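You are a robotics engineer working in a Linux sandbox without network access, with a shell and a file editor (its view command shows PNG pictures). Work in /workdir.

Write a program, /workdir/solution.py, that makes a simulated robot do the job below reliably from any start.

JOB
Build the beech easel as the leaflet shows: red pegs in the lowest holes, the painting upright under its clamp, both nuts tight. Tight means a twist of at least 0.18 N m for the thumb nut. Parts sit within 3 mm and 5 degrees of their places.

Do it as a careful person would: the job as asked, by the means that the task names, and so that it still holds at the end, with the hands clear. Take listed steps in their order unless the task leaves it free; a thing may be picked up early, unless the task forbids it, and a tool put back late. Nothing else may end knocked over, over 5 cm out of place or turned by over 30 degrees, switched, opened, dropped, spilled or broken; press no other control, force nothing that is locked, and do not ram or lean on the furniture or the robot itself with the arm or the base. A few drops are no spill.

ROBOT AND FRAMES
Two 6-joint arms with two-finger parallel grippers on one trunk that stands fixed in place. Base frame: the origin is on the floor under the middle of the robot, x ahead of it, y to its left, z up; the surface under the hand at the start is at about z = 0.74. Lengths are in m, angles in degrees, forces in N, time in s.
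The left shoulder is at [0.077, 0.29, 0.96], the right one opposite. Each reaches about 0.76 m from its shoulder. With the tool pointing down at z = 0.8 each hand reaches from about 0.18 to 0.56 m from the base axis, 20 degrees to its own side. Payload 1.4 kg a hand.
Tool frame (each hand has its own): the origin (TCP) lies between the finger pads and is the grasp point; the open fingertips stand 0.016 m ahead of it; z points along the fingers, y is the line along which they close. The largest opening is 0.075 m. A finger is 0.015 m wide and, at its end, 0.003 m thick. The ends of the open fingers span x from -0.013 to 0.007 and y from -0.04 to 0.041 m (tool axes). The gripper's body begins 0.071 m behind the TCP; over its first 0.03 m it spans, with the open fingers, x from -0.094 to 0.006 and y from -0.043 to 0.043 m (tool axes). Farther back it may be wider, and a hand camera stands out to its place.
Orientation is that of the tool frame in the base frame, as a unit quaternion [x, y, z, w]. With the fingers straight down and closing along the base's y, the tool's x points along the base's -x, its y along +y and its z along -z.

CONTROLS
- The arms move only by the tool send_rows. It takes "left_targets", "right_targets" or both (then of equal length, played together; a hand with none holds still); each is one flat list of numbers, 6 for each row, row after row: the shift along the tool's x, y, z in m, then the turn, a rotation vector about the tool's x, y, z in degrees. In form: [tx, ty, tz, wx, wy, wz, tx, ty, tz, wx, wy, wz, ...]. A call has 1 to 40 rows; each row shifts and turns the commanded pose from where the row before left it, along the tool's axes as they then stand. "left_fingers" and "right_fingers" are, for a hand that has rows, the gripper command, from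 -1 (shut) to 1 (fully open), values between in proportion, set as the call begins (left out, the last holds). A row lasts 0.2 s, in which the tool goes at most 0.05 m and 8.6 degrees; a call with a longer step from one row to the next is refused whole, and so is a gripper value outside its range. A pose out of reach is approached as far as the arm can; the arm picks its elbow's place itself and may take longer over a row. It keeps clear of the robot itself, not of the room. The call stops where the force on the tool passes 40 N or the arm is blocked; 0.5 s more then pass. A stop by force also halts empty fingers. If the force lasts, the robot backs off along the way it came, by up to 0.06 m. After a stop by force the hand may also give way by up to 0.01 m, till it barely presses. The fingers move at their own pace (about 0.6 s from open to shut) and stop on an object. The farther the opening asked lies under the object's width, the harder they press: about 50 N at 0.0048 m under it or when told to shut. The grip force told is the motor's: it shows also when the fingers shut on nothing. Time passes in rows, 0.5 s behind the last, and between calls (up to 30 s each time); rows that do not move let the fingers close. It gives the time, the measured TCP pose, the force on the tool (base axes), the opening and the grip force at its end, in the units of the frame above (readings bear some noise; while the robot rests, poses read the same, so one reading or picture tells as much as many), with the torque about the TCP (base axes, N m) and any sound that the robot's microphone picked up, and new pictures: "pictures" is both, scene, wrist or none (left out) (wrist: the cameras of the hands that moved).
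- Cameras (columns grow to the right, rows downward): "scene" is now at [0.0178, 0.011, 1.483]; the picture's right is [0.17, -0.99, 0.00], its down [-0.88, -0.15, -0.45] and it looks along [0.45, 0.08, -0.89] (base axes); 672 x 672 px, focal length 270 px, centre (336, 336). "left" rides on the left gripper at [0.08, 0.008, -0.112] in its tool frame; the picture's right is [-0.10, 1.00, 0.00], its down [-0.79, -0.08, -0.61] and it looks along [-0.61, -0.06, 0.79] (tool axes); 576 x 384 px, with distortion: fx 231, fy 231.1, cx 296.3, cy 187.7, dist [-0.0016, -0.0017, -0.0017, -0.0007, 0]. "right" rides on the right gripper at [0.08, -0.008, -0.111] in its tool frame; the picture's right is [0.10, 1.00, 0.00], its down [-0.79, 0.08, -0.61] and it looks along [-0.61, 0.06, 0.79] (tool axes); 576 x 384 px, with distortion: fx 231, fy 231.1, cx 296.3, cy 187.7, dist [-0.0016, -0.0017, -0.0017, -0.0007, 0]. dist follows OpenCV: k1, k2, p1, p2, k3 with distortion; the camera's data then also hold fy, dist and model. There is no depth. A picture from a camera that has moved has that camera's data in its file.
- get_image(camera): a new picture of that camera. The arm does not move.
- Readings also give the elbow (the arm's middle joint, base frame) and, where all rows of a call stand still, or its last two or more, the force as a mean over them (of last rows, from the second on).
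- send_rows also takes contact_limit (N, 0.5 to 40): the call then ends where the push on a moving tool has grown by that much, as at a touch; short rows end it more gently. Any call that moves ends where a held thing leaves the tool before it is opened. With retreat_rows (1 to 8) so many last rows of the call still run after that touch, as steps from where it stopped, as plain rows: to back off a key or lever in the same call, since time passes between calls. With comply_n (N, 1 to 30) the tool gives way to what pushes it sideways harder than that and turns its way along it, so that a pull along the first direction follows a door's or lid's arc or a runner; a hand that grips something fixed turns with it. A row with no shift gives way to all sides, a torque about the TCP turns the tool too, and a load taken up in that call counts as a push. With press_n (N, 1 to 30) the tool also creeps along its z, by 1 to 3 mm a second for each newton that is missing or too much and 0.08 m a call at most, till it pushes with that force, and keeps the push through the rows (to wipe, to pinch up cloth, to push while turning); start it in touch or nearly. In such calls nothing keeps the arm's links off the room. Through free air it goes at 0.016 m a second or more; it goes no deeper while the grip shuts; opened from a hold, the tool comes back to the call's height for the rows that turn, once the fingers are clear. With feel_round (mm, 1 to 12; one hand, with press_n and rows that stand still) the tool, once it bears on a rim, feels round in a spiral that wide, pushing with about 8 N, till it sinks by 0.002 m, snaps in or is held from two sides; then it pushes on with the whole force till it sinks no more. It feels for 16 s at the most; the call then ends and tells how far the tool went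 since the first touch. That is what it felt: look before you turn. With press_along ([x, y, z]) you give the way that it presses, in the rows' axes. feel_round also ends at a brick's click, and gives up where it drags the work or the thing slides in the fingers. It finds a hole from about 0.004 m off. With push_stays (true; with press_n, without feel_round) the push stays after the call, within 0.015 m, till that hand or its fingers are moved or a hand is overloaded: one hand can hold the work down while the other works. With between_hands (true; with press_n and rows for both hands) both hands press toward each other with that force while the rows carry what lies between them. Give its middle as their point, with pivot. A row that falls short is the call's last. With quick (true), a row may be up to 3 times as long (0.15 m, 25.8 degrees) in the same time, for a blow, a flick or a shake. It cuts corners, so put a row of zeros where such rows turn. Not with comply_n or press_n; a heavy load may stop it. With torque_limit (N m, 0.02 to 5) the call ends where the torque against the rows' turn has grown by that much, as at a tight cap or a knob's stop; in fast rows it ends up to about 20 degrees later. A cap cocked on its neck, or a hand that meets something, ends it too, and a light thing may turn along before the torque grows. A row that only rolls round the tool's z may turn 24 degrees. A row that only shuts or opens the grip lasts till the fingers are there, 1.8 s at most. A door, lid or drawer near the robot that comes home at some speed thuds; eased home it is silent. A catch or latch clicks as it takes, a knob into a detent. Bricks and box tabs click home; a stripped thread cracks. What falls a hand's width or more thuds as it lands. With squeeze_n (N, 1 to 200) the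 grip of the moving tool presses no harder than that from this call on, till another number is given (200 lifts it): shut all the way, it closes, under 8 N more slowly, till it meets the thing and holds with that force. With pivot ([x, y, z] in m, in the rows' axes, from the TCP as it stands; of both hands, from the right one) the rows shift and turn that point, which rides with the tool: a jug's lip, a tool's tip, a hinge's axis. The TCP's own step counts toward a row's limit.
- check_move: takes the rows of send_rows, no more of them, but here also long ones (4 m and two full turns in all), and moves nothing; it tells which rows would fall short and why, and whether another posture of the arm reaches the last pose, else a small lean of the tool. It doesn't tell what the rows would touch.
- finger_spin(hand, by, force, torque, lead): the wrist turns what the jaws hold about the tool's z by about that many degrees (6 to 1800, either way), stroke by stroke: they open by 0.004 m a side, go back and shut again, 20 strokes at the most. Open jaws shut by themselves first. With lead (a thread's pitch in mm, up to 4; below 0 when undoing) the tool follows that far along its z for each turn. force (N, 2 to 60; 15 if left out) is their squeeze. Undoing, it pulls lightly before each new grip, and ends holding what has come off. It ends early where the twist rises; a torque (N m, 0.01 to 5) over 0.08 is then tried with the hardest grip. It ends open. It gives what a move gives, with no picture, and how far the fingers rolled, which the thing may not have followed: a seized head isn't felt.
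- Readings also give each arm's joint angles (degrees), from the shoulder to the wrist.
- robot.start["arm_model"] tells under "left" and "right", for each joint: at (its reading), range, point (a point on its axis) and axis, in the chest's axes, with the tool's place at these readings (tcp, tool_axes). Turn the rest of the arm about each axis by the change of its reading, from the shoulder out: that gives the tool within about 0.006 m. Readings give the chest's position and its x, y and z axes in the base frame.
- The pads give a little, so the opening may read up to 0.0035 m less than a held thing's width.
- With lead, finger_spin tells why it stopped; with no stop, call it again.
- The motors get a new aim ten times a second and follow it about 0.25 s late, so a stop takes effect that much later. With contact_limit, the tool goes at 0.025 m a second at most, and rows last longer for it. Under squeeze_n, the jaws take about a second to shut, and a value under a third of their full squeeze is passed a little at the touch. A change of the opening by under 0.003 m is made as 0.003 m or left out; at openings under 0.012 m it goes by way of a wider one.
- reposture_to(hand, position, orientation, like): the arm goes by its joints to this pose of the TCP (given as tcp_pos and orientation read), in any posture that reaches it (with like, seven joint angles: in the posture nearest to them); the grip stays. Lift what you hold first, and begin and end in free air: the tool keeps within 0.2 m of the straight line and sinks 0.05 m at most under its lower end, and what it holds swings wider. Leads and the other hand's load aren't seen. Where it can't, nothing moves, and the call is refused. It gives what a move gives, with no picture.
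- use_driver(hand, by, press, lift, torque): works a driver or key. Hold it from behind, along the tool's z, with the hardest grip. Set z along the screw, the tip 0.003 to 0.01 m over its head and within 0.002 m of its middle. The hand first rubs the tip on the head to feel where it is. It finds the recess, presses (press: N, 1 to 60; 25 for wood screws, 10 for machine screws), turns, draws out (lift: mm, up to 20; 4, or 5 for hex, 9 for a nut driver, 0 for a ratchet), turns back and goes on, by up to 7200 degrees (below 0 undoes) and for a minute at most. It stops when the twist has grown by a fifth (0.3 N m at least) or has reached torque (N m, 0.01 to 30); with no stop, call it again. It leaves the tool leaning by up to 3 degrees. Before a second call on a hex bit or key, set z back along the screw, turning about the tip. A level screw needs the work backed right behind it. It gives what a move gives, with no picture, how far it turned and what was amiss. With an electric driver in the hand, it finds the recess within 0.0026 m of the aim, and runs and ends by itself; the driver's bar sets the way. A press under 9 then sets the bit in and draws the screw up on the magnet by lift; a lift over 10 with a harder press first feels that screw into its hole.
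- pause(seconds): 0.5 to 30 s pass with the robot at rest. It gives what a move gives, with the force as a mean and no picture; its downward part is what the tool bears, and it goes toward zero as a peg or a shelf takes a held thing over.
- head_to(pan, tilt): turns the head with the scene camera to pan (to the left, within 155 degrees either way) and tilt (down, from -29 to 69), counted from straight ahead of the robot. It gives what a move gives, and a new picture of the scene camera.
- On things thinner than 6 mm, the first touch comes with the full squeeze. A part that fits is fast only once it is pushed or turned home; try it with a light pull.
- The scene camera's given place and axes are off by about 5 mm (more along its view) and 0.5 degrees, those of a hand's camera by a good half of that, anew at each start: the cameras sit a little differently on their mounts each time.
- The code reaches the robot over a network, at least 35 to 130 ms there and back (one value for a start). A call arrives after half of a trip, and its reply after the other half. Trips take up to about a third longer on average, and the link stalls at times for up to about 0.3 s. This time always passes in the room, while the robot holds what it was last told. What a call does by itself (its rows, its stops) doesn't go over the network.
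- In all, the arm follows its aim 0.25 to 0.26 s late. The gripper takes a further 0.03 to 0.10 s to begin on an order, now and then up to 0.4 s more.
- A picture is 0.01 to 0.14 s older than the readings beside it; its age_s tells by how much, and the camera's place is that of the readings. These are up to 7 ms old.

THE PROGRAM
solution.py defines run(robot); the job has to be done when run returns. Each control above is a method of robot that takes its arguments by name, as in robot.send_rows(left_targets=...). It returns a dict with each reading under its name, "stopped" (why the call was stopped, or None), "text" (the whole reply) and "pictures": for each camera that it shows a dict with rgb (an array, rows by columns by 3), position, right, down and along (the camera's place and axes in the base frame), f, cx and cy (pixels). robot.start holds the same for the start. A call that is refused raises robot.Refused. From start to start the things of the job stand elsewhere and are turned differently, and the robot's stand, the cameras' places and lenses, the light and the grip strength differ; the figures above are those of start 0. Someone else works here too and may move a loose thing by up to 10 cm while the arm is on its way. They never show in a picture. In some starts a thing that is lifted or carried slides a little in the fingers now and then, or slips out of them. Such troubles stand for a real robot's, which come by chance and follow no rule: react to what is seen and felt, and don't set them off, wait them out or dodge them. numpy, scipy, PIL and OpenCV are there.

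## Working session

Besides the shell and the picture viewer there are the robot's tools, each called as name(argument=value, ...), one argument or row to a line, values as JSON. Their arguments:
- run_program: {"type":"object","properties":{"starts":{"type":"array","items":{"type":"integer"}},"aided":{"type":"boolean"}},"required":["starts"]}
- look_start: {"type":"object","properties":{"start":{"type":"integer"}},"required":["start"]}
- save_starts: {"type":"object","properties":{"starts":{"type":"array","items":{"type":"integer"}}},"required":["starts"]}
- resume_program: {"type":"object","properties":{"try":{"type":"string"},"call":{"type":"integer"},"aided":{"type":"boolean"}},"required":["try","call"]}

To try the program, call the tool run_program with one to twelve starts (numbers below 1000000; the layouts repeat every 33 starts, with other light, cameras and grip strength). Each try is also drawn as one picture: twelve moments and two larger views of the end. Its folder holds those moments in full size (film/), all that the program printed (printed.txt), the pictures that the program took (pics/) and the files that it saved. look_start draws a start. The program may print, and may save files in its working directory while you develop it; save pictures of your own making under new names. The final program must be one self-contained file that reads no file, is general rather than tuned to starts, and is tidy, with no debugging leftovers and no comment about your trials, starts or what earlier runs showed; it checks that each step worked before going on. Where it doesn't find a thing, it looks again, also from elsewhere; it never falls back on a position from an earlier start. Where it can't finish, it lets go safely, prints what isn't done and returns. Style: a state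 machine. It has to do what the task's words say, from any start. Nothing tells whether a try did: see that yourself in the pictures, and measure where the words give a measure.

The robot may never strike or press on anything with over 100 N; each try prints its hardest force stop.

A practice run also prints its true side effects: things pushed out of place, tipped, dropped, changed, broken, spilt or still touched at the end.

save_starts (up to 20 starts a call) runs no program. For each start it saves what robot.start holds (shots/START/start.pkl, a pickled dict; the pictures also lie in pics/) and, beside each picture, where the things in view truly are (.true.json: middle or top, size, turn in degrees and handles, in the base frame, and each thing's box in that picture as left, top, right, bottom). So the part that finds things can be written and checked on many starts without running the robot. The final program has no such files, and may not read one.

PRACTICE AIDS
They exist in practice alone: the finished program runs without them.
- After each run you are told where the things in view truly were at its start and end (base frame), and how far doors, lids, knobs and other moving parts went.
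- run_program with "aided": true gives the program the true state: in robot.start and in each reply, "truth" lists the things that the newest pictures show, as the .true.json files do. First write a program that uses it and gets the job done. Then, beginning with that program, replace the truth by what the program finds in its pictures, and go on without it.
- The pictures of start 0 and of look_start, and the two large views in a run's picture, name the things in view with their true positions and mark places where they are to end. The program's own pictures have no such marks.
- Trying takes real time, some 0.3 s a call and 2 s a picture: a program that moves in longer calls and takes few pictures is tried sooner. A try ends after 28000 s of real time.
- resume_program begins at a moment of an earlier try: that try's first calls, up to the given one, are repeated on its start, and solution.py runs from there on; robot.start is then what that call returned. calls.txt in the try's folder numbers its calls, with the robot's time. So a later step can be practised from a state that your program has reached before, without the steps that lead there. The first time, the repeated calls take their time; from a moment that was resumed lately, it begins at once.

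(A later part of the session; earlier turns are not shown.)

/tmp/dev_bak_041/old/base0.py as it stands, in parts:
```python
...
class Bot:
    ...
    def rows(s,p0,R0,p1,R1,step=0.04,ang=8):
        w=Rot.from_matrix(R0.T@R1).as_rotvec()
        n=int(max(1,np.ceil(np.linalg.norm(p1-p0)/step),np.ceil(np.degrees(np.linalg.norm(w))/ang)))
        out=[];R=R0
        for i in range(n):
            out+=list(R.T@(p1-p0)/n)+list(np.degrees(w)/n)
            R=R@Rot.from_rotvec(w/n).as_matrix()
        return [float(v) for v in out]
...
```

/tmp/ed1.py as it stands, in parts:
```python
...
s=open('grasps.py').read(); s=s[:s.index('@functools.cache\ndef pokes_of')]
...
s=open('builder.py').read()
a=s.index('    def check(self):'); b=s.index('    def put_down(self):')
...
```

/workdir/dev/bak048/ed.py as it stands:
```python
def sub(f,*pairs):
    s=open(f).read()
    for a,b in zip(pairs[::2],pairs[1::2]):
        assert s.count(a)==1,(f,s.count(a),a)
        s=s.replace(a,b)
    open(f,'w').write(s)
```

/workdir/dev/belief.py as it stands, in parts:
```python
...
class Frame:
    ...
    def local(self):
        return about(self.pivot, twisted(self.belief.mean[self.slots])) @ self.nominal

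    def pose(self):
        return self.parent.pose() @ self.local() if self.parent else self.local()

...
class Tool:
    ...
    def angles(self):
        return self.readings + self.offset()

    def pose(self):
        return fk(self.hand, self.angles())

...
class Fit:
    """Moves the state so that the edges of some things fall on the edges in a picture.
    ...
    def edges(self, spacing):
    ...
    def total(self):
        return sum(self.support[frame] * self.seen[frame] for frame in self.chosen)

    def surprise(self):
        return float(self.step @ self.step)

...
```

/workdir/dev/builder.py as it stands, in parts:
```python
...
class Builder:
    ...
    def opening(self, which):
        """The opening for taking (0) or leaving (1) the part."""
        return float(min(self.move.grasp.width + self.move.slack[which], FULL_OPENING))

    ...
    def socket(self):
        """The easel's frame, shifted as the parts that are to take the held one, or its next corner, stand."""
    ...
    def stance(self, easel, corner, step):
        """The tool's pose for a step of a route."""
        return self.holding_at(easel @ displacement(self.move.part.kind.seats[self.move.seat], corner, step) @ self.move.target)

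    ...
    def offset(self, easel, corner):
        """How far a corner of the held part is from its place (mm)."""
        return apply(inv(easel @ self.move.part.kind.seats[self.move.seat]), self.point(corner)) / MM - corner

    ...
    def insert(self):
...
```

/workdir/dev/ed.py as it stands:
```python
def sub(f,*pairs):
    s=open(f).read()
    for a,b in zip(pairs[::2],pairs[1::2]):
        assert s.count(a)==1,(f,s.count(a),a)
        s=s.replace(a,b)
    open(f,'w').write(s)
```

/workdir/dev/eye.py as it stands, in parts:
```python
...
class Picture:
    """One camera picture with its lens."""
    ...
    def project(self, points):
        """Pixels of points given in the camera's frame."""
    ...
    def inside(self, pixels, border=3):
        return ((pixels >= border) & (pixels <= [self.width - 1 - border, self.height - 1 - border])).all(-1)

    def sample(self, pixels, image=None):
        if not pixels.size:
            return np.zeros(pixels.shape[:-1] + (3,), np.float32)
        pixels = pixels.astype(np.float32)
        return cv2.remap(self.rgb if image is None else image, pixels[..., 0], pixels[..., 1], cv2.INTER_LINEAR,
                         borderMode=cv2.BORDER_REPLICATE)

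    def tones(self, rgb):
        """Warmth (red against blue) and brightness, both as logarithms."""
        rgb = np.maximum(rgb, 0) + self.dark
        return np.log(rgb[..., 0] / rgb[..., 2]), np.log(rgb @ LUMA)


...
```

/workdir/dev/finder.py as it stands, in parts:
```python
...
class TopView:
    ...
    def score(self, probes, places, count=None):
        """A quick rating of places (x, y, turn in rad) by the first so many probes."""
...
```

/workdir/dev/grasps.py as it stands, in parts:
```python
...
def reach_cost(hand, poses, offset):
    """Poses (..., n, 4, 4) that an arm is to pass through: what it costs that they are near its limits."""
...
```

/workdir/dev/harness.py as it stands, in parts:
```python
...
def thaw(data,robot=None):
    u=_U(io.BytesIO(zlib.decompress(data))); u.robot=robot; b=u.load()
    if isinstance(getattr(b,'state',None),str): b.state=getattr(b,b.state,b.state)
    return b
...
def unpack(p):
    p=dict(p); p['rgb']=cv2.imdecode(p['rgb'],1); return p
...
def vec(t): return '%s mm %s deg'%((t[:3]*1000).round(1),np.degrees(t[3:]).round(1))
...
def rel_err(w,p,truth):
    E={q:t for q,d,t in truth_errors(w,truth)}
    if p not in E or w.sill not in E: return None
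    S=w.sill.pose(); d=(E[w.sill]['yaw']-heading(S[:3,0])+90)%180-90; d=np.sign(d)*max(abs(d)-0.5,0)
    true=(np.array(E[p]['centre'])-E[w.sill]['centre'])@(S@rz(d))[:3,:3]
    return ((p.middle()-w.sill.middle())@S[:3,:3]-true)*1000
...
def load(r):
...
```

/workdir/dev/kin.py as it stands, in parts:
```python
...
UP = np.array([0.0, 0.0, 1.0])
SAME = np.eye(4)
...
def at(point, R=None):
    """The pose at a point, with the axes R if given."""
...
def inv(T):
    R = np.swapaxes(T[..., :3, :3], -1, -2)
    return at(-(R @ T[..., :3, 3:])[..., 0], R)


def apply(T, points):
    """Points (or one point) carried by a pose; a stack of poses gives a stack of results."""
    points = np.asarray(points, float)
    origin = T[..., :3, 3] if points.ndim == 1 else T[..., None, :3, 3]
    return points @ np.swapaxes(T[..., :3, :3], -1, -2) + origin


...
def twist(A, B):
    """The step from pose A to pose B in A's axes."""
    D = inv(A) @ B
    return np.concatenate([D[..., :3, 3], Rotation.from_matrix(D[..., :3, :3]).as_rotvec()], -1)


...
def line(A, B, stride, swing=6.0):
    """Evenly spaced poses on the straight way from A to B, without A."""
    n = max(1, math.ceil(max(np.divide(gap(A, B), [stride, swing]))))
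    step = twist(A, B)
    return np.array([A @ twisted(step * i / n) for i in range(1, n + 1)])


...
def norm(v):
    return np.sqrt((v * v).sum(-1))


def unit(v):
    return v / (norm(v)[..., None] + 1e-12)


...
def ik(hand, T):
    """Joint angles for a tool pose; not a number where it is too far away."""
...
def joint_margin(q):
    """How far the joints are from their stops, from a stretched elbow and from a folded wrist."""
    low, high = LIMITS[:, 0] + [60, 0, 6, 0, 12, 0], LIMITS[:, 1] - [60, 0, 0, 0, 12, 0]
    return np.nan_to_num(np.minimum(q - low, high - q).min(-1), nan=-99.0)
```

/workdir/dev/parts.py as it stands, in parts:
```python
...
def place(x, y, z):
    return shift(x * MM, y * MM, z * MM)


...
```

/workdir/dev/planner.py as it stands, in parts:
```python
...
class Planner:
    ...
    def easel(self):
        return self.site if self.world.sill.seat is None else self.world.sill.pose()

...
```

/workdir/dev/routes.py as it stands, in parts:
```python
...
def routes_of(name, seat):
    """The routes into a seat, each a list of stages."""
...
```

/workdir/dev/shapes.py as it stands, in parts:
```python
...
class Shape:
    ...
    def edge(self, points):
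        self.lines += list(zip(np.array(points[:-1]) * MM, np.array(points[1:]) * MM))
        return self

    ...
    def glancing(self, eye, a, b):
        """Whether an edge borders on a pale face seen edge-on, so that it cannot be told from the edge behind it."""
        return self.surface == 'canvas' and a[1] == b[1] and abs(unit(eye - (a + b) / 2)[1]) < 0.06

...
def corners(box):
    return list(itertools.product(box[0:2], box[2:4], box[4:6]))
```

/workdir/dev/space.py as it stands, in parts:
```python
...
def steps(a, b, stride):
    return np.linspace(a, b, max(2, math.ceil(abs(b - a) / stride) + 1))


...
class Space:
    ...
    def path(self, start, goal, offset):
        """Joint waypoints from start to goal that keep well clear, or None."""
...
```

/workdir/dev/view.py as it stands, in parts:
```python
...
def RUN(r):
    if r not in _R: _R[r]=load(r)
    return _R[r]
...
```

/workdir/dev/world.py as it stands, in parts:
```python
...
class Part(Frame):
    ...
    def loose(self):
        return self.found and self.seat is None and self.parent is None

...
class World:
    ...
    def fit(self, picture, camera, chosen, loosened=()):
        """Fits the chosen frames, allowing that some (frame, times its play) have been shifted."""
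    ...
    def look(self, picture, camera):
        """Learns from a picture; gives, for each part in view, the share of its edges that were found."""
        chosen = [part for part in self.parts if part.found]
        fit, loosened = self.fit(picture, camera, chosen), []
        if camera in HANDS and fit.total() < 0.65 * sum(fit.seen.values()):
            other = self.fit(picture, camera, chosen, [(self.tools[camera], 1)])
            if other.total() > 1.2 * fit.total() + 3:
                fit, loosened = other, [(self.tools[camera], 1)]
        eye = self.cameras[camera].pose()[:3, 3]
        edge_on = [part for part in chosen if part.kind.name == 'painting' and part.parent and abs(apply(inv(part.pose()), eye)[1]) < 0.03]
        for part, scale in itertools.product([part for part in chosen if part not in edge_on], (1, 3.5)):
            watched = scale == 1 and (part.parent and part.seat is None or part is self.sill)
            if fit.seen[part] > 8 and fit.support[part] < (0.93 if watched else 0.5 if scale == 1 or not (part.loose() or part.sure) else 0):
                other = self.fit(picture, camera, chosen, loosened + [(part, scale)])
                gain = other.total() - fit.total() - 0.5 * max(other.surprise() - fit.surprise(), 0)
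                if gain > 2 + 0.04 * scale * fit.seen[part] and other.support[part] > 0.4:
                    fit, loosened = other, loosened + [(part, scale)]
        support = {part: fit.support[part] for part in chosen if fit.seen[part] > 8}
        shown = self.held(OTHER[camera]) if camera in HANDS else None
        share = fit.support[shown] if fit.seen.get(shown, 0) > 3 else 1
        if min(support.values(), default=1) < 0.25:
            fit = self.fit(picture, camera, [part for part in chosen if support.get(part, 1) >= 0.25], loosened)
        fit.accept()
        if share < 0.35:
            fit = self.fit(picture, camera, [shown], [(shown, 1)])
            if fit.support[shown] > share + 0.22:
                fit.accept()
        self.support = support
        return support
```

```bash
cd /workdir/dev; cat > /tmp/t18.py <<'EOF'
import sys; sys.path.insert(0,'/workdir/dev')
from view import *
r=sys.argv[1]
for n in map(int,sys.argv[2:]):
    for L in [l for l in RUN(r)['looks'] if l[0]==n][:1]:
        b=thaw(L[2]); w=b.world; pic=Picture(unpack(L[3])); cam=L[1]
        p=[q for q in w.parts if q.kind.name=='painting'][0]; chosen=[q for q in w.parts if q.found]
        print(n,cam,'eye',apply(inv(p.pose()),w.cameras[cam].pose()[:3,3])*1000)
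        for lo in ([],[(p,1)],[(p,3.5)],[(p,8)]):
            f=w.fit(pic,cam,chosen,lo); m=w.belief.mean; T0=p.pose(); w.belief.mean=f.mean; T1=p.pose(); w.belief.mean=m
            print('  ',[s for _,s in lo],'seen %.0f sup %.2f total %.0f surprise %.1f'%(f.seen[p],f.support[p],f.total(),f.surprise()),vec(twist(T0,T1)))
EOF
python3 /tmp/t18.py 048_start46 673 676 677 680 681 683 685 686; for s in 33 38 45 48 50 51 53 54 56; do echo $s $(awk '/^#.*painting/{p=1} /^#/&&!/painting/{p=0} p' ../runs/048_start$s/out.txt | awk '/^#/{printf "%s ",$3} /pain:/{match($0,/pain:[0-9.]+/); printf "%s%s ",($1~/eye2/?"e":""),substr($0,RSTART+6,3)}' | cut -c1-330); done
```

```text
673 left eye [-101.647   -2.305  224.682]
   [] seen 17 sup 0.13 total 35 surprise 6.3 [1.3 1.5 0. ] mm [-0.  -0.   1.2] deg
   [1] seen 25 sup 0.12 total 35 surprise 3.7 [1.5 0.1 0. ] mm [ 0.  -0.   0.5] deg
   [3.5] seen 23 sup 0.12 total 35 surprise 3.5 [1.6 0.1 0.1] mm [ 0.  -0.1  1. ] deg
   [8] seen 25 sup 0.12 total 35 surprise 3.2 [ 1.8 -0.1  0.2] mm [ 0.  -0.3  0.5] deg
676 right eye [-144.479   -9.749  246.409]
   [] seen 25 sup 0.08 total 79 surprise 5.5 [ 2.2 -0.2  0. ] mm [-0.  -0.   0.3] deg
   [1] seen 25 sup 0.08 total 79 surprise 3.3 [ 2.5 -0.5  0. ] mm [-0.  -0.   0.3] deg
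   [3.5] seen 25 sup 0.08 total 79 surprise 3.6 [2.7 0.  0.1] mm [ 0.  -0.1  0.3] deg
   [8] seen 24 sup 0.09 total 79 surprise 3.6 [ 3.  -0.5  0.2] mm [ 0.  -0.4  0.2] deg
677 right eye [-138.643   -9.138  194.875]
   [] seen 40 sup 0.44 total 82 surprise 2.1 [ 0.1 -0.1  0. ] mm [-0.  -0.   0.3] deg
   [1] seen 44 sup 0.45 total 84 surprise 11.9 [17.5 -0.5  0. ] mm [-0.   0.   1.2] deg
   [3.5] seen 42 sup 0.74 total 96 surprise 6.4 [28.2 -0.3  0.1] mm [-0.  -0.1  0.2] deg
   [8] seen 42 sup 0.74 total 96 surprise 4.1 [28.  -0.3  0.3] mm [ 0.  -0.2  0.2] deg
680 right eye [-128.337   -9.257  173.74 ]
   [] seen 43 sup 0.26 total 92 surprise 1.4 [-1.4 -2.6 -0.7] mm [-0.6  0.2  0.1] deg
   [1] seen 42 sup 0.25 total 92 surprise 1.6 [-1.6 -2.1 -0.8] mm [-0.4  0.1  0.1] deg
   [3.5] seen 42 sup 0.28 total 93 surprise 1.1 [-2.8 -2.   0.3] mm [-0.3  2.1  1.3] deg
   [8] seen 36 sup 0.25 total 93 surprise 1.5 [-44.7   1.6  -7.8] mm [ 0.4 19.4  2.1] deg
681 right eye [-128.305   -8.619  173.964]
   [] seen 77 sup 0.12 total 283 surprise 22.0 [1.2 0.6 1.4] mm [ 0.1 -0.5 -0.3] deg
   [1] seen 93 sup 0.39 total 307 surprise 30.0 [ 2.7 -1.3  3.7] mm [0.  0.9 2.1] deg
   [3.5] seen 104 sup 0.58 total 332 surprise 24.8 [ 5.8 -1.4 13.1] mm [-0.2  2.1  1.6] deg
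   [8] seen 108 sup 0.56 total 331 surprise 22.9 [ 4.  -1.7 12.4] mm [-0.1  4.1  1.3] deg
683 left eye [-143.61   196.252   37.536]
   [] seen 45 sup 0.20 total 404 surprise 26.2 [ 0.9 -2.1  2.3] mm [-0.8 -0.7 -0.2] deg
   [1] seen 48 sup 0.21 total 401 surprise 23.9 [-0.1 -0.7  2.7] mm [-0.1 -0.4 -1.2] deg
   [3.5] seen 40 sup 0.27 total 414 surprise 23.3 [ 9.1 -1.9  2.5] mm [-1.6 -0.7 -2.4] deg
   [8] seen 35 sup 0.27 total 413 surprise 23.4 [14.9 -3.1  2.1] mm [-4.4 -1.2 -5. ] deg
685 right eye [-128.313   -8.62   173.961]
   [] seen 93 sup 0.43 total 315 surprise 15.4 [-0.1 -0.2  0.4] mm [0.1 0.1 0.2] deg
   [1] seen 90 sup 0.43 total 313 surprise 15.1 [1.  0.2 0.6] mm [ 0.3 -0.5  0.2] deg
   [3.5] seen 113 sup 0.55 total 321 surprise 12.1 [-1.8 -3.7  7.8] mm [-1.1  5.5  2. ] deg
   [8] seen 87 sup 0.75 total 324 surprise 11.0 [-10.8  -3.5   6.1] mm [-1.2 11.1  2.8] deg
686 left eye [-136.368  180.174   59.912]
   [] seen 65 sup 0.11 total 372 surprise 38.8 [-1.9 -0.2 -0.1] mm [-0.1  1.   0.2] deg
   [1] seen 66 sup 0.13 total 374 surprise 38.7 [-2.9  1.2 -0.7] mm [0.6 2.2 0. ] deg
   [3.5] seen 67 sup 0.26 total 357 surprise 38.5 [-3.2  5.4 -1.6] mm [2.5 3.3 1.5] deg
   [8] seen 83 sup 0.42 total 355 surprise 43.9 [-7.7 19.1  1.1] mm [6.5 3.2 7.7] deg
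33 approach .99 .77 take .87 lay .89 release .78 approach .87 .68 take .57 offer .95 look_on e.45 align .69 e.63 insert .71 e.64 .73 e.51 slide seat .77 e.40 release .86 check e.45 poke .36 .37 .32
38 approach .93 take .82 lay .91 release .97 approach .84 .74 take .63 offer .93 look_on e.45 align .70 e.65 insert .80 e.59 .74 e.45 slide seat .51 e.45 release .68 check e.44 poke .43 .42 .38
45 approach .84 .79 take .80 lay .56 release .06 approach .07 .96 approach .42 .95 approach .76 .68 take .68 lay .60 release .90 approach .21 .97 approach .97 .70 take .64 lay .71 release .79 approach .90 .78 take .72 offer .93 look_on e.41 align .68 e.57 insert .75 e.56 .77 e.33 slide seat .65 e.31 release .71 check e.27 poke .15
48 approach .88 .87 take .85 lay .67 release .95 approach .93 .78 take .65 offer .90 look_on e.46 align .77 e.63 insert .74 e.52 .73 e.37 slide seat .56 e.42 release .73 check e.42 poke .38 .40 .41
50 approach .93 .67 take .46 lay .36 release .49 approach .85 .57 take .61 offer .74 look_on e.47 align .71 e.65 insert .70 e.66 .46 e.44 slide seat .47 e.46 release .38 check e.33 poke .28 .33 .30
51 approach .94 .85 take .86 lay .66 release .95 approach .90 .78 take .62 offer .85 look_on e.49 align .81 e.66 insert .80 e.54 .80 e.48 slide seat .65 e.52 release .82 check e.46 poke .38 .35 .37
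53 approach .67 .72 take .92 lay .85 release .95 approach .94 .84 take .80 offer .80 look_on e.49 align .48 e.65 insert .66 e.69 .79 e.39 slide seat .58 e.37 release .75 check e.41 poke .31 .33 .32
54 approach .84 .77 take .78 lay .78 release .71 approach .86 .79 take .71 offer .92 look_on e.46 align .80 e.59 insert .80 e.64 .76 e.40 slide seat .72 e.37 release .34 check e.42 poke .54 .53 .51
56 approach .83 .77 take .81 lay .71 release .65 approach .94 .60 take .71 offer .90 look_on e.43 align .73 e.54 insert .81 e.54 .79 e.47 slide seat .49 e.44 release .65 check e.31 poke .43 .35 .43
```

```bash
cd /workdir/dev; cat > /tmp/t19.py <<'EOF'
import sys; sys.path.insert(0,'/workdir/dev')
from view import *
r=sys.argv[1]; n=int(sys.argv[2])
L=[l for l in RUN(r)['looks'] if l[0]==n][0]
b=thaw(L[2]); w=b.world; pic=Picture(unpack(L[3])); cam=L[1]
p=[q for q in w.parts if q.kind.name=='painting'][0]; chosen=[q for q in w.parts if q.found]
old=Fit.improve
def imp(s,edges,rows,doubt,share):
    m=old(s,edges,rows,doubt,share); its=np.array([s.owners[k] is p for k in edges.thing])
    print('n',len(rows),'pain',its.sum(),'doubt %.1f share %.2f moved %.1f'%(doubt,share,m),'pain rows %.1f'%np.median(norm(rows[its])))
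    for e in np.unique(edges.edge[its]):
        k=edges.edge==e; print('    edge',e%1000,k.sum(),'best score %.2f place %.1f'%(np.median(edges.score[k,0]),np.median(edges.place[k,0])),edges.warmth[:,k][:,0],edges.light[:,k][:,0],(edges.local[k].mean(0)*1000).round())
    return m
Fit.improve=imp
f=w.fit(pic,cam,chosen,[(p,1)])
px=f.final.pixel[np.array([f.owners[k] is p for k in f.final.thing])]
print(pic.tones(pic.sample(px[::8]+[-16,0])),pic.tones(pic.sample(px[::8]+[6,0])))
EOF
python3 /tmp/t19.py 048_start46 676 | head -40; sed -n 1,48p eye.py
```

```text
n 102 pain 38 doubt 8.2 share 1.00 moved 7.2 pain rows 7.4
    edge 1 28 best score 1.00 place 5.4 [-0.45  0.1 ] [-0.2   0.45] [ -0.   8. 100.]
    edge 3 3 best score 0.53 place 8.7 [0.1 0.1] [-0.05  0.45] [-70.   0. 100.]
    edge 5 3 best score 1.00 place 4.3 [ 0.1  -0.45] [ 0.45 -0.2 ] [ 70.   0. 100.]
    edge 6 4 best score 0.60 place 9.3 [-0.45  0.1 ] [-0.2  -0.05] [-70.   8.  88.]
n 106 pain 10 doubt 2.7 share 0.77 moved 0.3 pain rows 8.2
    edge 1 5 best score 0.55 place 0.0 [0.1 0.1] [-0.05  0.45] [-70.   0. 100.]
    edge 3 5 best score 1.00 place 0.8 [ 0.1  -0.45] [ 0.45 -0.2 ] [ 70.   0. 100.]
n 173 pain 70 doubt 0.9 share 0.10 moved 1.0 pain rows 7.6
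    edge 1 49 best score 0.00 place 0.0 [-0.45  0.1 ] [-0.2   0.45] [  0.   8. 100.]
    edge 3 5 best score 0.55 place -0.1 [0.1 0.1] [-0.05  0.45] [-70.   0. 100.]
    edge 5 5 best score 1.00 place 0.2 [ 0.1  -0.45] [ 0.45 -0.2 ] [ 70.   0. 100.]
    edge 6 11 best score 0.08 place 2.8 [-0.45  0.1 ] [-0.2  -0.05] [-70.   8.  83.]
n 173 pain 70 doubt 0.3 share 0.03 moved 0.2 pain rows 7.5
    edge 0 49 best score 0.00 place 0.0 [-0.45  0.1 ] [-0.2   0.45] [  0.   8. 100.]
    edge 2 5 best score 0.54 place -0.3 [0.1 0.1] [-0.05  0.45] [-70.   0. 100.]
    edge 4 5 best score 1.00 place 0.3 [ 0.1  -0.45] [ 0.45 -0.2 ] [ 70.   0. 100.]
    edge 5 11 best score 0.07 place 1.7 [-0.45  0.1 ] [-0.2  -0.05] [-70.   8.  83.]
(array([[ 0.122],
       [ 0.113],
       [ 0.126],
       [ 0.116],
       [ 0.119],
       [ 0.117],
       [-0.015],
       [-0.327],
       [ 0.107]], dtype=float32), array([[5.388],
       [5.395],
       [5.333],
       [5.334],
       [5.338],
       [5.278],
       [5.207],
       [5.003],
       [5.261]], dtype=float32)) (array([[-0.32 ],
       [-0.304],
       [-0.296],
       [-0.317],
       [-0.332],
       [-0.312],

# ---------------------------------------------------------------- pictures

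LUMA = np.float32([0.3, 0.55, 0.15])


class Picture:
    """One camera picture with its lens."""

    def __init__(self, data):
        self.rgb = np.ascontiguousarray(data['rgb'][:, :, :3]).astype(np.float32)
        self.height, self.width = self.rgb.shape[:2]
        self.f = np.array([data['f'], data.get('fy', data['f'])])
        self.centre = np.array([data['cx'], data['cy']]) - 0.5
        self.dist = np.array(data.get('dist', np.zeros(5)), float)
        axes = Rotation.from_matrix(np.c_[data['right'], data['down'], data['along']]).as_matrix()
        self.read_pose = at(data['position'], axes)
        self.dark = 0.06 * float(self.rgb.mean()) + 2.0

    def project(self, points):
        """Pixels of points given in the camera's frame."""
        p = points[..., :2] / np.maximum(points[..., 2:], 1e-3)
        x, y = p[..., 0], p[..., 1]
        r2 = np.minimum(x * x + y * y, 4.0)
        k1, k2, p1, p2, k3 = self.dist
        radial = 1 + r2 * (k1 + r2 * (k2 + r2 * k3))
        return np.stack([x * radial + 2 * p1 * x * y + p2 * (r2 + 2 * x * x),
                         y * radial + 2 * p2 * x * y + p1 * (r2 + 2 * y * y)], -1) * self.f + self.centre

    def inside(self, pixels, border=3):
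        return ((pixels >= border) & (pixels <= [self.width - 1 - border, self.height - 1 - border])).all(-1)

    def sample(self, pixels, image=None):
        if not pixels.size:
            return np.zeros(pixels.shape[:-1] + (3,), np.float32)
        pixels = pixels.astype(np.float32)
        return cv2.remap(self.rgb if image is None else image, pixels[..., 0], pixels[..., 1], cv2.INTER_LINEAR,
                         borderMode=cv2.BORDER_REPLICATE)

    def tones(self, rgb):
        """Warmth (red against blue) and brightness, both as logarithms."""
        rgb = np.maximum(rgb, 0) + self.dark
        return np.log(rgb[..., 0] / rgb[..., 2]), np.log(rgb @ LUMA)


def cast(things, eye, rays):
    """First meeting of rays with things (shape, pose): distance, normal, surface and the thing's number."""
    n = len(rays)
```

```bash
cd /workdir/dev; cat > /tmp/t20.py <<'EOF'
import sys; sys.path.insert(0,'/workdir/dev')
from view import *
M=RUN('048_start46')['marks']
for k in M:
    if 354<=k[0]<=359:
        b=thaw(M[k]); m=b.move; print(k,m.tried,m.hand,b.world.tools[m.hand].angles(),b.world.tools[m.hand].offset())
        if k[1]=='align':
            st=b.route[0]; e=b.socket(); ab=at(UP*0.004)@b.stance(e,st.corner,st.steps[0]); t=b.world.tools[m.hand]
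            print(st.steps[0]); q=ik(m.hand,line(t.pose(),ab,0.004,1.5)); print(q-t.offset()); print(joint_margin(q-t.offset()))
for l in RUN('048_start46')['log']:
    if l[0]==359: print(np.reshape(l[2]['right_targets'],(-1,6))); print(l[3]['text'][:600])
EOF
python3 /tmp/t20.py
```

```text
(354, 'offer') [] right [40.334 56.225 67.697 69.581 87.18  10.546] [ 0.148 -0.99   1.969 -1.938 -0.223  2.271]
(355, 'look_on') [0] right [  1.464   2.96  144.895 -22.423  43.114 -13.756] [-0.25  -1.543  1.406 -0.729 -0.907  1.662]
(357, 'align') [0] right [  1.534   2.756 144.843 -22.067  43.222 -13.776] [-0.259 -1.733  1.345 -0.375 -0.881  1.626]
Step(offset=(-2.7, -3, 24), tilt=array([-9., 12.,  0.]), wall=(0, 0, 0), tries=2, press=0.0, fine=False, dip=False)
[[   1.378    5.09   145.254  -25.865   43.504  -14.268]
 [   0.968    5.869  146.959  -30.206   42.93   -13.08 ]
 [   0.565    6.841  148.609  -34.725   42.383  -11.839]
 [   0.168    8.025  150.193  -39.431   41.868  -10.543]
 [  -0.222    9.437  151.704  -44.334   41.385   -9.194]
 [  -0.603   11.093  153.131  -49.436   40.938   -7.793]
 [  -0.976   13.007  154.461  -54.74    40.529   -6.341]
 [  -1.339   15.191  155.684  -60.242   40.161   -4.84 ]
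 [  -1.693   17.649  156.784  -65.931   39.836   -3.294]
 [  -2.035   20.38   157.748  -71.788   39.556   -1.706]
 [  -2.366   23.372  158.563  -77.785   39.324   -0.08 ]
 [  -2.685   26.606  159.216  -83.885   39.142    1.579]
 [  -2.991   30.05   159.696  -90.041   39.012    3.265]
 [  -3.283   33.663  159.994  -96.198   38.936    4.973]
 [  -3.56    37.396  160.106 -102.296   38.915    6.695]
 [  -3.822   41.199  160.029 -108.276   38.951    8.426]
 [  -4.069   45.017  159.768 -114.081   39.045   10.157]
 [  -4.298   48.801  159.327 -119.661   39.197   11.881]]
[ 29.504  28.041  26.391  24.807  23.296  21.869  20.539  19.316  18.216  16.212  10.215   4.115  -2.041  -8.198 -14.296 -20.276 -26.081 -31.661]
(359, 'recover') [0] right [ -5.325  39.117 154.184 -89.924  37.893  21.63 ] [ 0.034 -1.194  1.434 -1.15  -0.688  1.704]
[[ 0.012  0.001 -0.    -0.682 -1.285  1.699]
 [ 0.003 -0.    -0.     0.081 -1.42  -0.029]
 [ 0.003 -0.    -0.     0.081 -1.418 -0.026]
 [ 0.003 -0.    -0.     0.081 -1.415 -0.023]
 [ 0.003 -0.    -0.     0.082 -1.413 -0.02 ]
 [ 0.003 -0.    -0.     0.082 -1.41  -0.017]
 [ 0.003 -0.    -0.     0.082 -1.407 -0.014]
 [ 0.003 -0.    -0.     0.083 -1.405 -0.011]
 [ 0.003 -0.    -0.001  0.084 -1.402 -0.007]
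 [ 0.003 -0.    -0.001  0.085 -1.4   -0.004]
 [ 0.003 -0.    -0.001  0.086 -1.398 -0.002]
 [ 0.003 -0.    -0.001  0.087 -1.396  0.   ]
 [ 0.015  0.002 -0.003  0.231  1.148  3.289]
 [ 0.021  0.002 -0.003  0.477  2.333  4.882]
 [ 0.021  0.001 -0.003  0.521  2.269  4.853]
 [ 0.021 -0.    -0.002  0.563  2.22   4.831]
 [ 0.01  -0.009  0.005  0.346  0.725  2.902]
 [ 0.018 -0.01  -0.001  3.042  1.456  4.416]
 [ 0.     0.     0.     0.     0.     0.   ]
 [ 0.     0.     0.     0.     0.     0.   ]
 [-0.003  0.009 -0.002 -1.603  0.028 -1.611]]
time_s: 783.9
left_tcp_pos: [0.3385, -0.0786, 0.8342]
left_orientation: [-0.05, 0.802, -0.58, 0.138]
left_wrist_force: [-0.8, -0.8, -0.8]
left_wrist_torque: [-0.02, -0.03, 0.01]
left_opening: 0.0336
left_grasp_force: 0.0
left_joint angles: [38.2, 42.6, 0.0, 132.5, -64.9, 56.8, 68.7]
left_elbow: [0.2161, 0.177, 1.154]
right_tcp_pos: [0.4159, -0.1933, 0.8282]
right_orientation: [-0.104, 0.753, 0.41, 0.505]
right_wrist_force: [1.4, 1.1, 7.7]
right_wrist_torque: [0.28, 0.56, -0.12]
right_opening: 0.0174
right_grasp_force: 54.0
right_joint angles: [-5.4, 40.3, 0.0, 152.7, -88.8, 38.6, 19.9]
right_e
```

```bash
cd /workdir/dev; cat > /tmp/t20.py <<'EOF'
import sys; sys.path.insert(0,'/workdir/dev')
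from view import *
M=RUN('048_start46')['marks']
for k in M:
    if 354<=k[0]<=357:
        b=thaw(M[k]); m=b.move; t=b.world.tools[m.hand]; print(k)
        print(vec(twist(SAME,m.part.local())), vec(twist(SAME,b.planner.easel())),vec(twist(SAME,m.target)))
        for route in routes_of('upright',m.seat):
            P=np.array([b.stance(b.planner.easel(),s.corner,st) for s in route for st in s.steps]); q=ik(m.hand,P)-t.offset()
            print(q[0],joint_margin(q),reach_cost(m.hand,P,t.offset()))
EOF
python3 /tmp/t20.py
```

```text
(354, 'offer')
[62.1 -0.3 22.5] mm [ 79.6 -80.  -62.1] deg [ 458.6 -177.8  740.1] mm [  0.    0.  -40.8] deg [-56.  -36.3  28. ] mm [0. 0. 0.] deg
[  1.682  13.683 146.689 -35.066  44.026 -15.223] [28.311 28.089 29.398 29.887 23.75  17.2  ] 0.0
[ -5.829  35.113 157.812 -92.577  33.59    2.156] [-4.577 -6.006 -4.714 -5.523  4.881 12.912] inf
[ 13.895   7.474 159.18  -49.342  61.908 -28.191] [15.82  15.588 15.077 16.407 14.941 14.79 ] 0.0
[   4.545   39.073  168.021 -109.15    47.933  -18.692] [-21.15  -23.015 -25.041 -26.004  -8.219   9.42 ] inf
(355, 'look_on')
[62.7  0.4 14.3] mm [ 60.7 -61.7 -73.2] deg [ 458.6 -177.7  740.1] mm [  0.    0.  -40.8] deg [-56.  -36.3  28. ] mm [0. 0. 0.] deg
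[  -4.46    50.088  158.819 -120.273   39.175   11.847] [-32.273 -33.418 -31.769 -31.1   -45.936 -61.489] inf
[  -8.565   81.044  145.256 -165.971   41.293   35.306] [-77.971 -78.2   -77.587 -79.611 -74.59  -68.867] inf
[   2.401   55.383  164.731 -131.849   43.471  -11.896] [-43.849 -45.054 -46.201 -44.011 -54.57  -63.808] inf
[  -4.144   85.551  147.435 -174.629   39.578   12.203] [-86.629 -86.76  -88.13  -89.826 -81.762 -71.079] inf
(357, 'align')
[62.8  0.4 14.1] mm [ 60.8 -61.6 -73.3] deg [ 458.5 -177.5  740.1] mm [ -0.   -0.  -40.7] deg [-56.  -36.3  28. ] mm [0. 0. 0.] deg
[  -4.405   50.319  158.835 -120.693   39.091   11.888] [-32.693 -33.835 -32.187 -31.516 -46.328 -61.859] inf
[  -8.512   81.227  145.255 -166.365   41.218   35.377] [-78.365 -78.594 -77.983 -80.009 -74.98  -69.24 ] inf
[   2.443   55.543  164.756 -132.153   43.35   -11.896] [-44.153 -45.357 -46.503 -44.317 -54.898 -64.164] inf
[  -4.105   85.697  147.454 -174.984   39.456   12.265] [-86.984 -87.116 -88.484 -90.184 -82.116 -71.44 ] inf
```

```bash
cd /workdir/dev; cat > /tmp/t21.py <<'EOF'
import sys; sys.path.insert(0,'/workdir/dev')
from view import *
out=[]
for s in sys.argv[1:]:
    r='048_start'+s; row=[]
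    for L in RUN(r)['looks']:
        if L[1]=='scene': continue
        b=thaw(L[2]); m=b.move
        if not m or m.part.kind.name!='painting' or L[1]!=m.hand or (s=='46' and L[0]>690): continue
        w=b.world; p=m.part
        if not p.found: continue
        sup=w.look(Picture(unpack(L[3])),L[1]); e=rel_err(w,p,L[4]) if L[4] and w.sill.seat is not None else None
        row.append('%d:%.2f%s'%(L[0],sup.get(p,-1),'' if e is None else '(%.0f,%.0f,%.0f)'%tuple(e)))
    print(s,' '.join(row),flush=True)
EOF
(python3 /tmp/t21.py 45 46 50 54 > /tmp/before.txt) ; python3 - <<'EOF'
import sys; sys.path.insert(0,'/workdir/dev')
from ed import sub
sub('shapes.py',"""a[1] == b[1] and abs(unit(eye - (a + b) / 2)[1]) < 0.06""","""a[1] == b[1] and -0.015 < unit(eye - (a + b) / 2)[1] * np.sign(a[1]) < 0.06""")
sub('world.py',"""            if fit.seen[part] > 8 and fit.support[part] < (0.93 if watched else 0.5 if scale == 1 or not (part.loose() or part.sure) else 0):
""","""            anchored = part.sure or part.loose() and part.kind.name != 'painting'
            if fit.seen[part] > 8 and fit.support[part] < (0.93 if watched else 0.5 if scale == 1 or not anchored else 0):
""")
EOF
python3 /tmp/t21.py 45 46 50 54 > /tmp/after.txt; paste -d'\n' /tmp/before.txt /tmp/after.txt
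```

```text
45 541:0.84(-2,1,0) 542:0.79(-2,1,0) 546:0.80(-3,2,-0) 547:0.56(-5,1,-3) 551:0.06(-5,2,0) 554:0.07(-5,2,0) 557:0.42(7,-42,0) 559:0.76(-0,-6,0) 560:0.68(-0,-6,0) 565:0.68(1,-2,-0) 567:0.60(-5,4,-2) 571:0.90(-4,1,0) 574:0.21(-4,1,0) 576:-1.00(6,-31,0) 577:0.70(-1,-5,0) 581:0.64(-3,-4,1) 582:0.71(-5,7,4) 586:0.79(-5,6,0) 589:0.90(-3,2,0) 590:0.78(-2,1,0) 596:0.72(-2,2,-1) 598:0.93(2,-3,-2) 602:0.68(-0,-3,-0) 605:0.75(-1,-3,-0) 608:0.77(0,-2,0) 610:0.65(-1,-2,1) 614:0.71(-1,-1,1) 661:0.04(91,46,-17) 663:0.15(88,37,-17) 666:0.15(85,30,-17) 668:0.01(90,38,-17)
45 541:0.84(-2,1,0) 542:0.78(-2,1,0) 546:0.50(-3,3,-0) 547:0.35(-5,1,-3) 551:0.79(-3,-0,0) 554:0.93(-2,0,0) 557:0.65(7,-42,0) 559:0.76(-0,-6,0) 560:0.90(-2,2,0) 565:0.33(-1,-7,0) 567:0.41(-5,4,-2) 571:0.94(-3,1,0) 574:0.91(-2,1,0) 576:0.68(5,-32,0) 577:0.80(-2,-5,0) 581:0.40(-4,-2,1) 582:0.52(-5,7,4) 586:0.79(-5,6,0) 589:0.90(-3,2,0) 590:0.77(-2,1,0) 596:0.43(-2,2,-1) 598:0.64(2,-3,-1) 602:0.47(-0,-3,-0) 605:0.51(-1,-3,-0) 608:0.54(0,-2,0) 610:0.41(-1,-2,1) 614:0.72(-1,-0,1) 661:0.04(91,46,-17) 663:0.15(88,37,-17) 666:0.15(85,30,-17) 668:0.01(90,38,-17)
46 663:0.81(-6,1,0) 664:0.83(-6,1,0) 668:0.90(-6,2,-0) 669:0.69(-6,-3,2) 673:0.13(-7,-3,0) 676:0.08(-7,-3,0) 677:0.44(-9,-29,-0) 680:0.26(-9,-30,-0) 681:0.12(-24,-0,-3) 685:0.42(-25,-0,-3) 690:0.24(-16,-0,1)
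46 663:0.81(-6,1,0) 664:0.83(-6,1,0) 668:0.63(-6,2,-0) 669:0.48(-6,-3,2) 673:0.94(-4,-3,0) 676:0.89(-2,-2,0) 677:0.74(-1,-2,0) 680:0.26(-9,-30,-0) 681:0.12(-24,-0,-3) 685:0.42(-25,-0,-3) 690:0.24(-16,-0,1)
50 625:0.93(-1,3,-0) 626:0.67(-1,3,-0) 633:0.46(0,1,-1) 634:0.36(0,5,4) 638:0.49(0,7,-0) 641:0.85(-1,3,-1) 642:0.57(-1,3,-1) 647:0.61(-0,-2,3) 648:0.74(-1,-2,2) 652:0.71(0,-1,-0) 655:0.70(-0,-1,0) 658:0.46(-0,-1,1) 660:0.47(-0,-2,1) 664:0.38(-2,2,1) 706:0.33(-0,-2,2) 708:0.28(-0,-1,2) 711:0.33(-0,-2,-0) 713:0.30(-0,-0,1)
50 625:0.93(-1,3,-0) 626:0.67(-1,3,-0) 633:0.29(0,1,-1) 634:0.22(-0,5,4) 638:0.48(-0,4,-0) 641:0.85(-1,3,-1) 642:0.57(-1,3,-1) 647:0.40(-0,-2,3) 648:0.47(-1,-2,2) 652:0.71(0,-1,-0) 655:0.70(-0,-1,0) 658:0.46(-0,-1,1) 660:0.47(-0,-2,1) 664:0.38(-2,2,1) 706:0.33(-0,-2,2) 708:0.28(-0,-1,2) 711:0.33(-0,-2,-0) 713:0.30(-0,-0,1)
54 497:0.84(1,4,0) 498:0.77(1,4,0) 504:0.78(1,5,1) 505:0.78(-2,3,0) 509:0.71(-1,3,-0) 512:0.86(-0,3,-0) 513:0.79(-0,2,-0) 517:0.71(2,2,-1) 519:0.92(2,-2,-0) 523:0.80(0,-2,-0) 526:0.80(0,-3,0) 531:0.76(0,-2,-0) 533:0.72(0,-2,0) 537:0.34(-0,1,1) 590:0.46(0,-1,3) 592:0.54(0,-2,3) 595:0.53(0,-2,-0) 597:0.51(-1,-2,1)
54 497:0.84(1,4,0) 498:0.77(1,4,0) 504:0.78(1,5,1) 505:0.78(-2,3,0) 509:0.73(-1,3,-0) 512:0.86(-0,3,-0) 513:0.79(-0,2,-0) 517:0.71(2,2,-1) 519:0.92(2,-2,-0) 523:0.80(0,-2,-0) 526:0.80(0,-3,0) 531:0.76(0,-2,-0) 533:0.72(0,-2,0) 537:0.34(-0,1,1) 590:0.46(0,-1,3) 592:0.54(0,-2,3) 595:0.53(0,-2,-0) 597:0.51(-1,-2,1)
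```

```bash
cd /workdir/dev; python3 /tmp/t18.py 048_start45 546 565 598 | grep -v "3.5\]\|8\]"; python3 view.py 048_start45 546 565 598 610
```

```text
   [] seen 76 sup 0.50 total 51 surprise 5.7 [-1.1  1.9  1. ] mm [-0.2  0.3 -0.4] deg
   [1] seen 64 sup 0.55 total 48 surprise 14.9 [12.4 -0.8 -6.6] mm [-1.2 -3.5  0.1] deg
565 left eye [-79.557   4.522 209.047]
   [] seen 35 sup 0.33 total 178 surprise 5.6 [ 0.7 -0.4  1. ] mm [ 0.  -0.1  0.4] deg
   [1] seen 36 sup 0.44 total 183 surprise 5.5 [-7.  -1.1  0.9] mm [-0.3  3.8  0.5] deg
598 right eye [-122.585   -4.211  163.192]
   [] seen 108 sup 0.64 total 409 surprise 25.0 [-1.7 -0.3  1.2] mm [0.3 0.3 0.2] deg
   [1] seen 109 sup 0.65 total 410 surprise 24.6 [-2.6 -0.5  1.7] mm [0.3 0.5 0.2] deg
```

View /tmp/a.png

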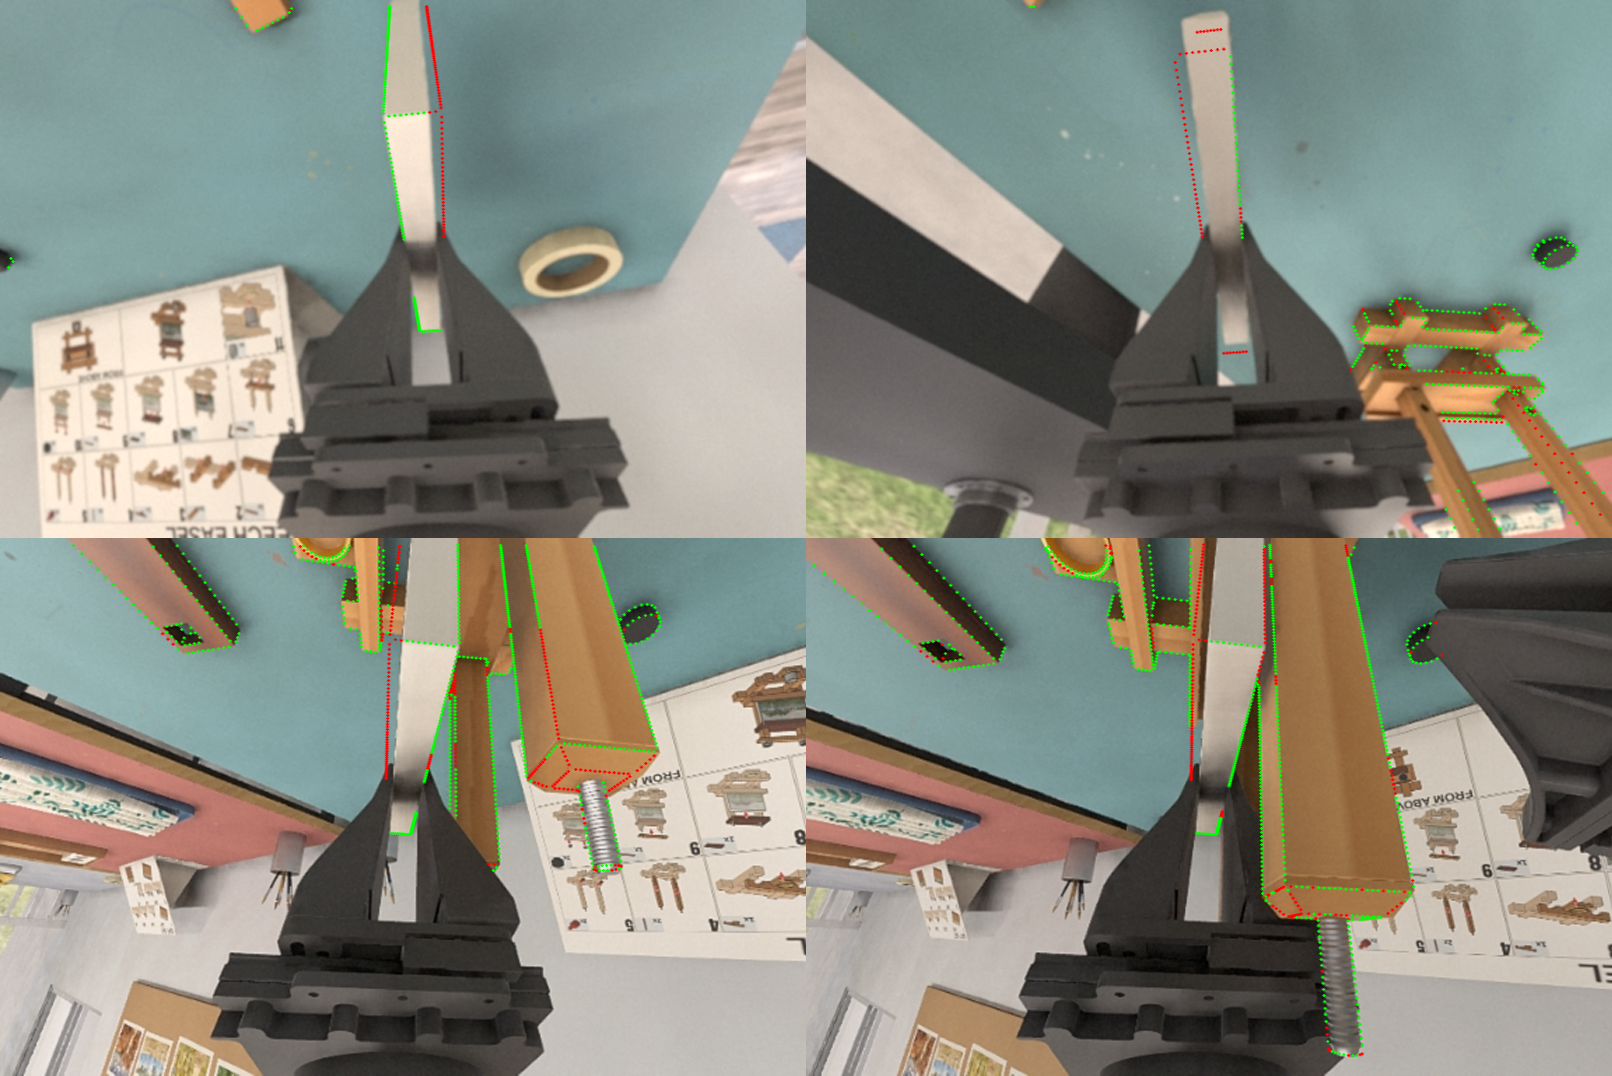

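```bash
cd /workdir/dev; python3 - <<'EOF'
import sys; sys.path.insert(0,'/workdir/dev')
from view import *
import json
print([ (k,v) for k,v in json.load(open('dims.json')).items() if 'paint' in k or 'canvas' in k])
for s in (33,38,45,48,50,51,53,54,56):
    R=RUN('048_start%d'%s); M=R['marks']; out=[]
    for k in M:
        if k[1] in('offer','lay'):
            b=thaw(M[k])
            if b.move.part.kind.name=='painting': out.append((b.move.hand[0],round(b.world.opening[b.move.hand]*1000,1)))
    print(s,out)
L=[l for l in RUN('048_start45')['looks'] if l[0]==598][0]
print([t for t in L[4] if 'paint' in t['name'] or 'canvas' in t['name']])
EOF
grep -rn "painting" /workdir/dev/old/*.py 2>/dev/null | grep -i "block\|Shape" | head -3; ls /workdir/shots | head -3
```

```text
[]
33 [('l', 12.3), ('r', 12.3)]
38 [('l', 12.5), ('r', 12.5)]
45 [('l', 12.3), ('l', 12.3), ('l', 12.6), ('r', 12.6)]
48 [('l', 12.2), ('r', 12.4)]
50 [('l', 12.6), ('r', 12.4)]
51 [('l', 12.7), ('r', 13.0)]
53 [('l', 12.2), ('r', 12.2)]
54 [('l', 12.4), ('r', 12.4)]
56 [('l', 12.9), ('r', 12.9)]
[{'name': 'small canvas painting', 'centre': [0.394, -0.234, 0.895], 'size': [0.14, 0.016, 0.1], 'yaw': -41.0, 'tilt': 1, 'foot_top_z': [0.843, 0.946]}, {'name': 'canvas clamp', 'centre': [0.291, -0.421, 0.751], 'size': [0.148, 0.056, 0.022], 'yaw': 155.0, 'tilt': 0, 'foot_top_z': [0.74, 0.762]}]
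/workdir/dev/old/parts0.py:25:    S['painting']=Shape('canvas').block([(-70,70,-8,8,0,100)])
0
1
10
```

```bash
cd /workdir/dev; python3 - <<'EOF'
import sys; sys.path.insert(0,'/workdir/dev')
from view import *
ims=[]
for s,ns in ((45,(541,542,589,600)),(38,None),(53,None)):
    R=RUN('048_start%d'%s)
    c=[]
    for L in R['looks']:
        if L[1]=='scene': continue
        if ns and L[0] not in ns: continue
        if not ns and not (480<L[0]<760): continue
        b=thaw(L[2]); p=[q for q in b.world.parts if q.kind.name=='painting'][0]
        if not p.found: continue
        C=b.world.cameras[L[1]].pose(); e=apply(inv(p.pose()),C[:3,3]); pic=Picture(unpack(L[3]))
        P=apply(inv(C)@p.pose(),np.array(corners((-.07,.07,-.008,.008,0,.1))))
        if (P[:,2]>0.03).all() and pic.inside(pic.project(P),0).all() and e[1]>0.03: c.append((norm(e),L[0],pic,pic.project(P),e))
    for d,n,pic,px,e in sorted(c,key=lambda t:t[0])[:2]:
        print(s,n,e); lo=np.clip(px.min(0)-15,0,None).astype(int); hi=(px.max(0)+15).astype(int)
        im=pic.rgb[lo[1]:hi[1],lo[0]:hi[0]]; k=520/max(im.shape[:2]); im=cv2.resize(im,None,fx=k,fy=k,interpolation=cv2.INTER_CUBIC)
        for q in px: cv2.circle(im,tuple(((q-lo+0.5)*k).astype(int).tolist()),3,(255,0,0),-1)
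        ims.append(np.pad(im,((0,522-im.shape[0]),(0,522-im.shape[1]),(0,0))))
while len(ims)%3: ims.append(ims[0]*0)
cv2.imwrite('/tmp/a.png',np.vstack([np.hstack(ims[i:i+3]) for i in range(0,len(ims),3)]).clip(0,255)[:,:,::-1].astype(np.uint8))
EOF
```

```text
45 600 [-0.156  0.187  0.036]
38 633 [-0.141  0.125  0.05 ]
38 639 [-0.148  0.117  0.053]
53 542 [-0.156  0.164  0.052]
53 536 [-0.149  0.17   0.054]
```

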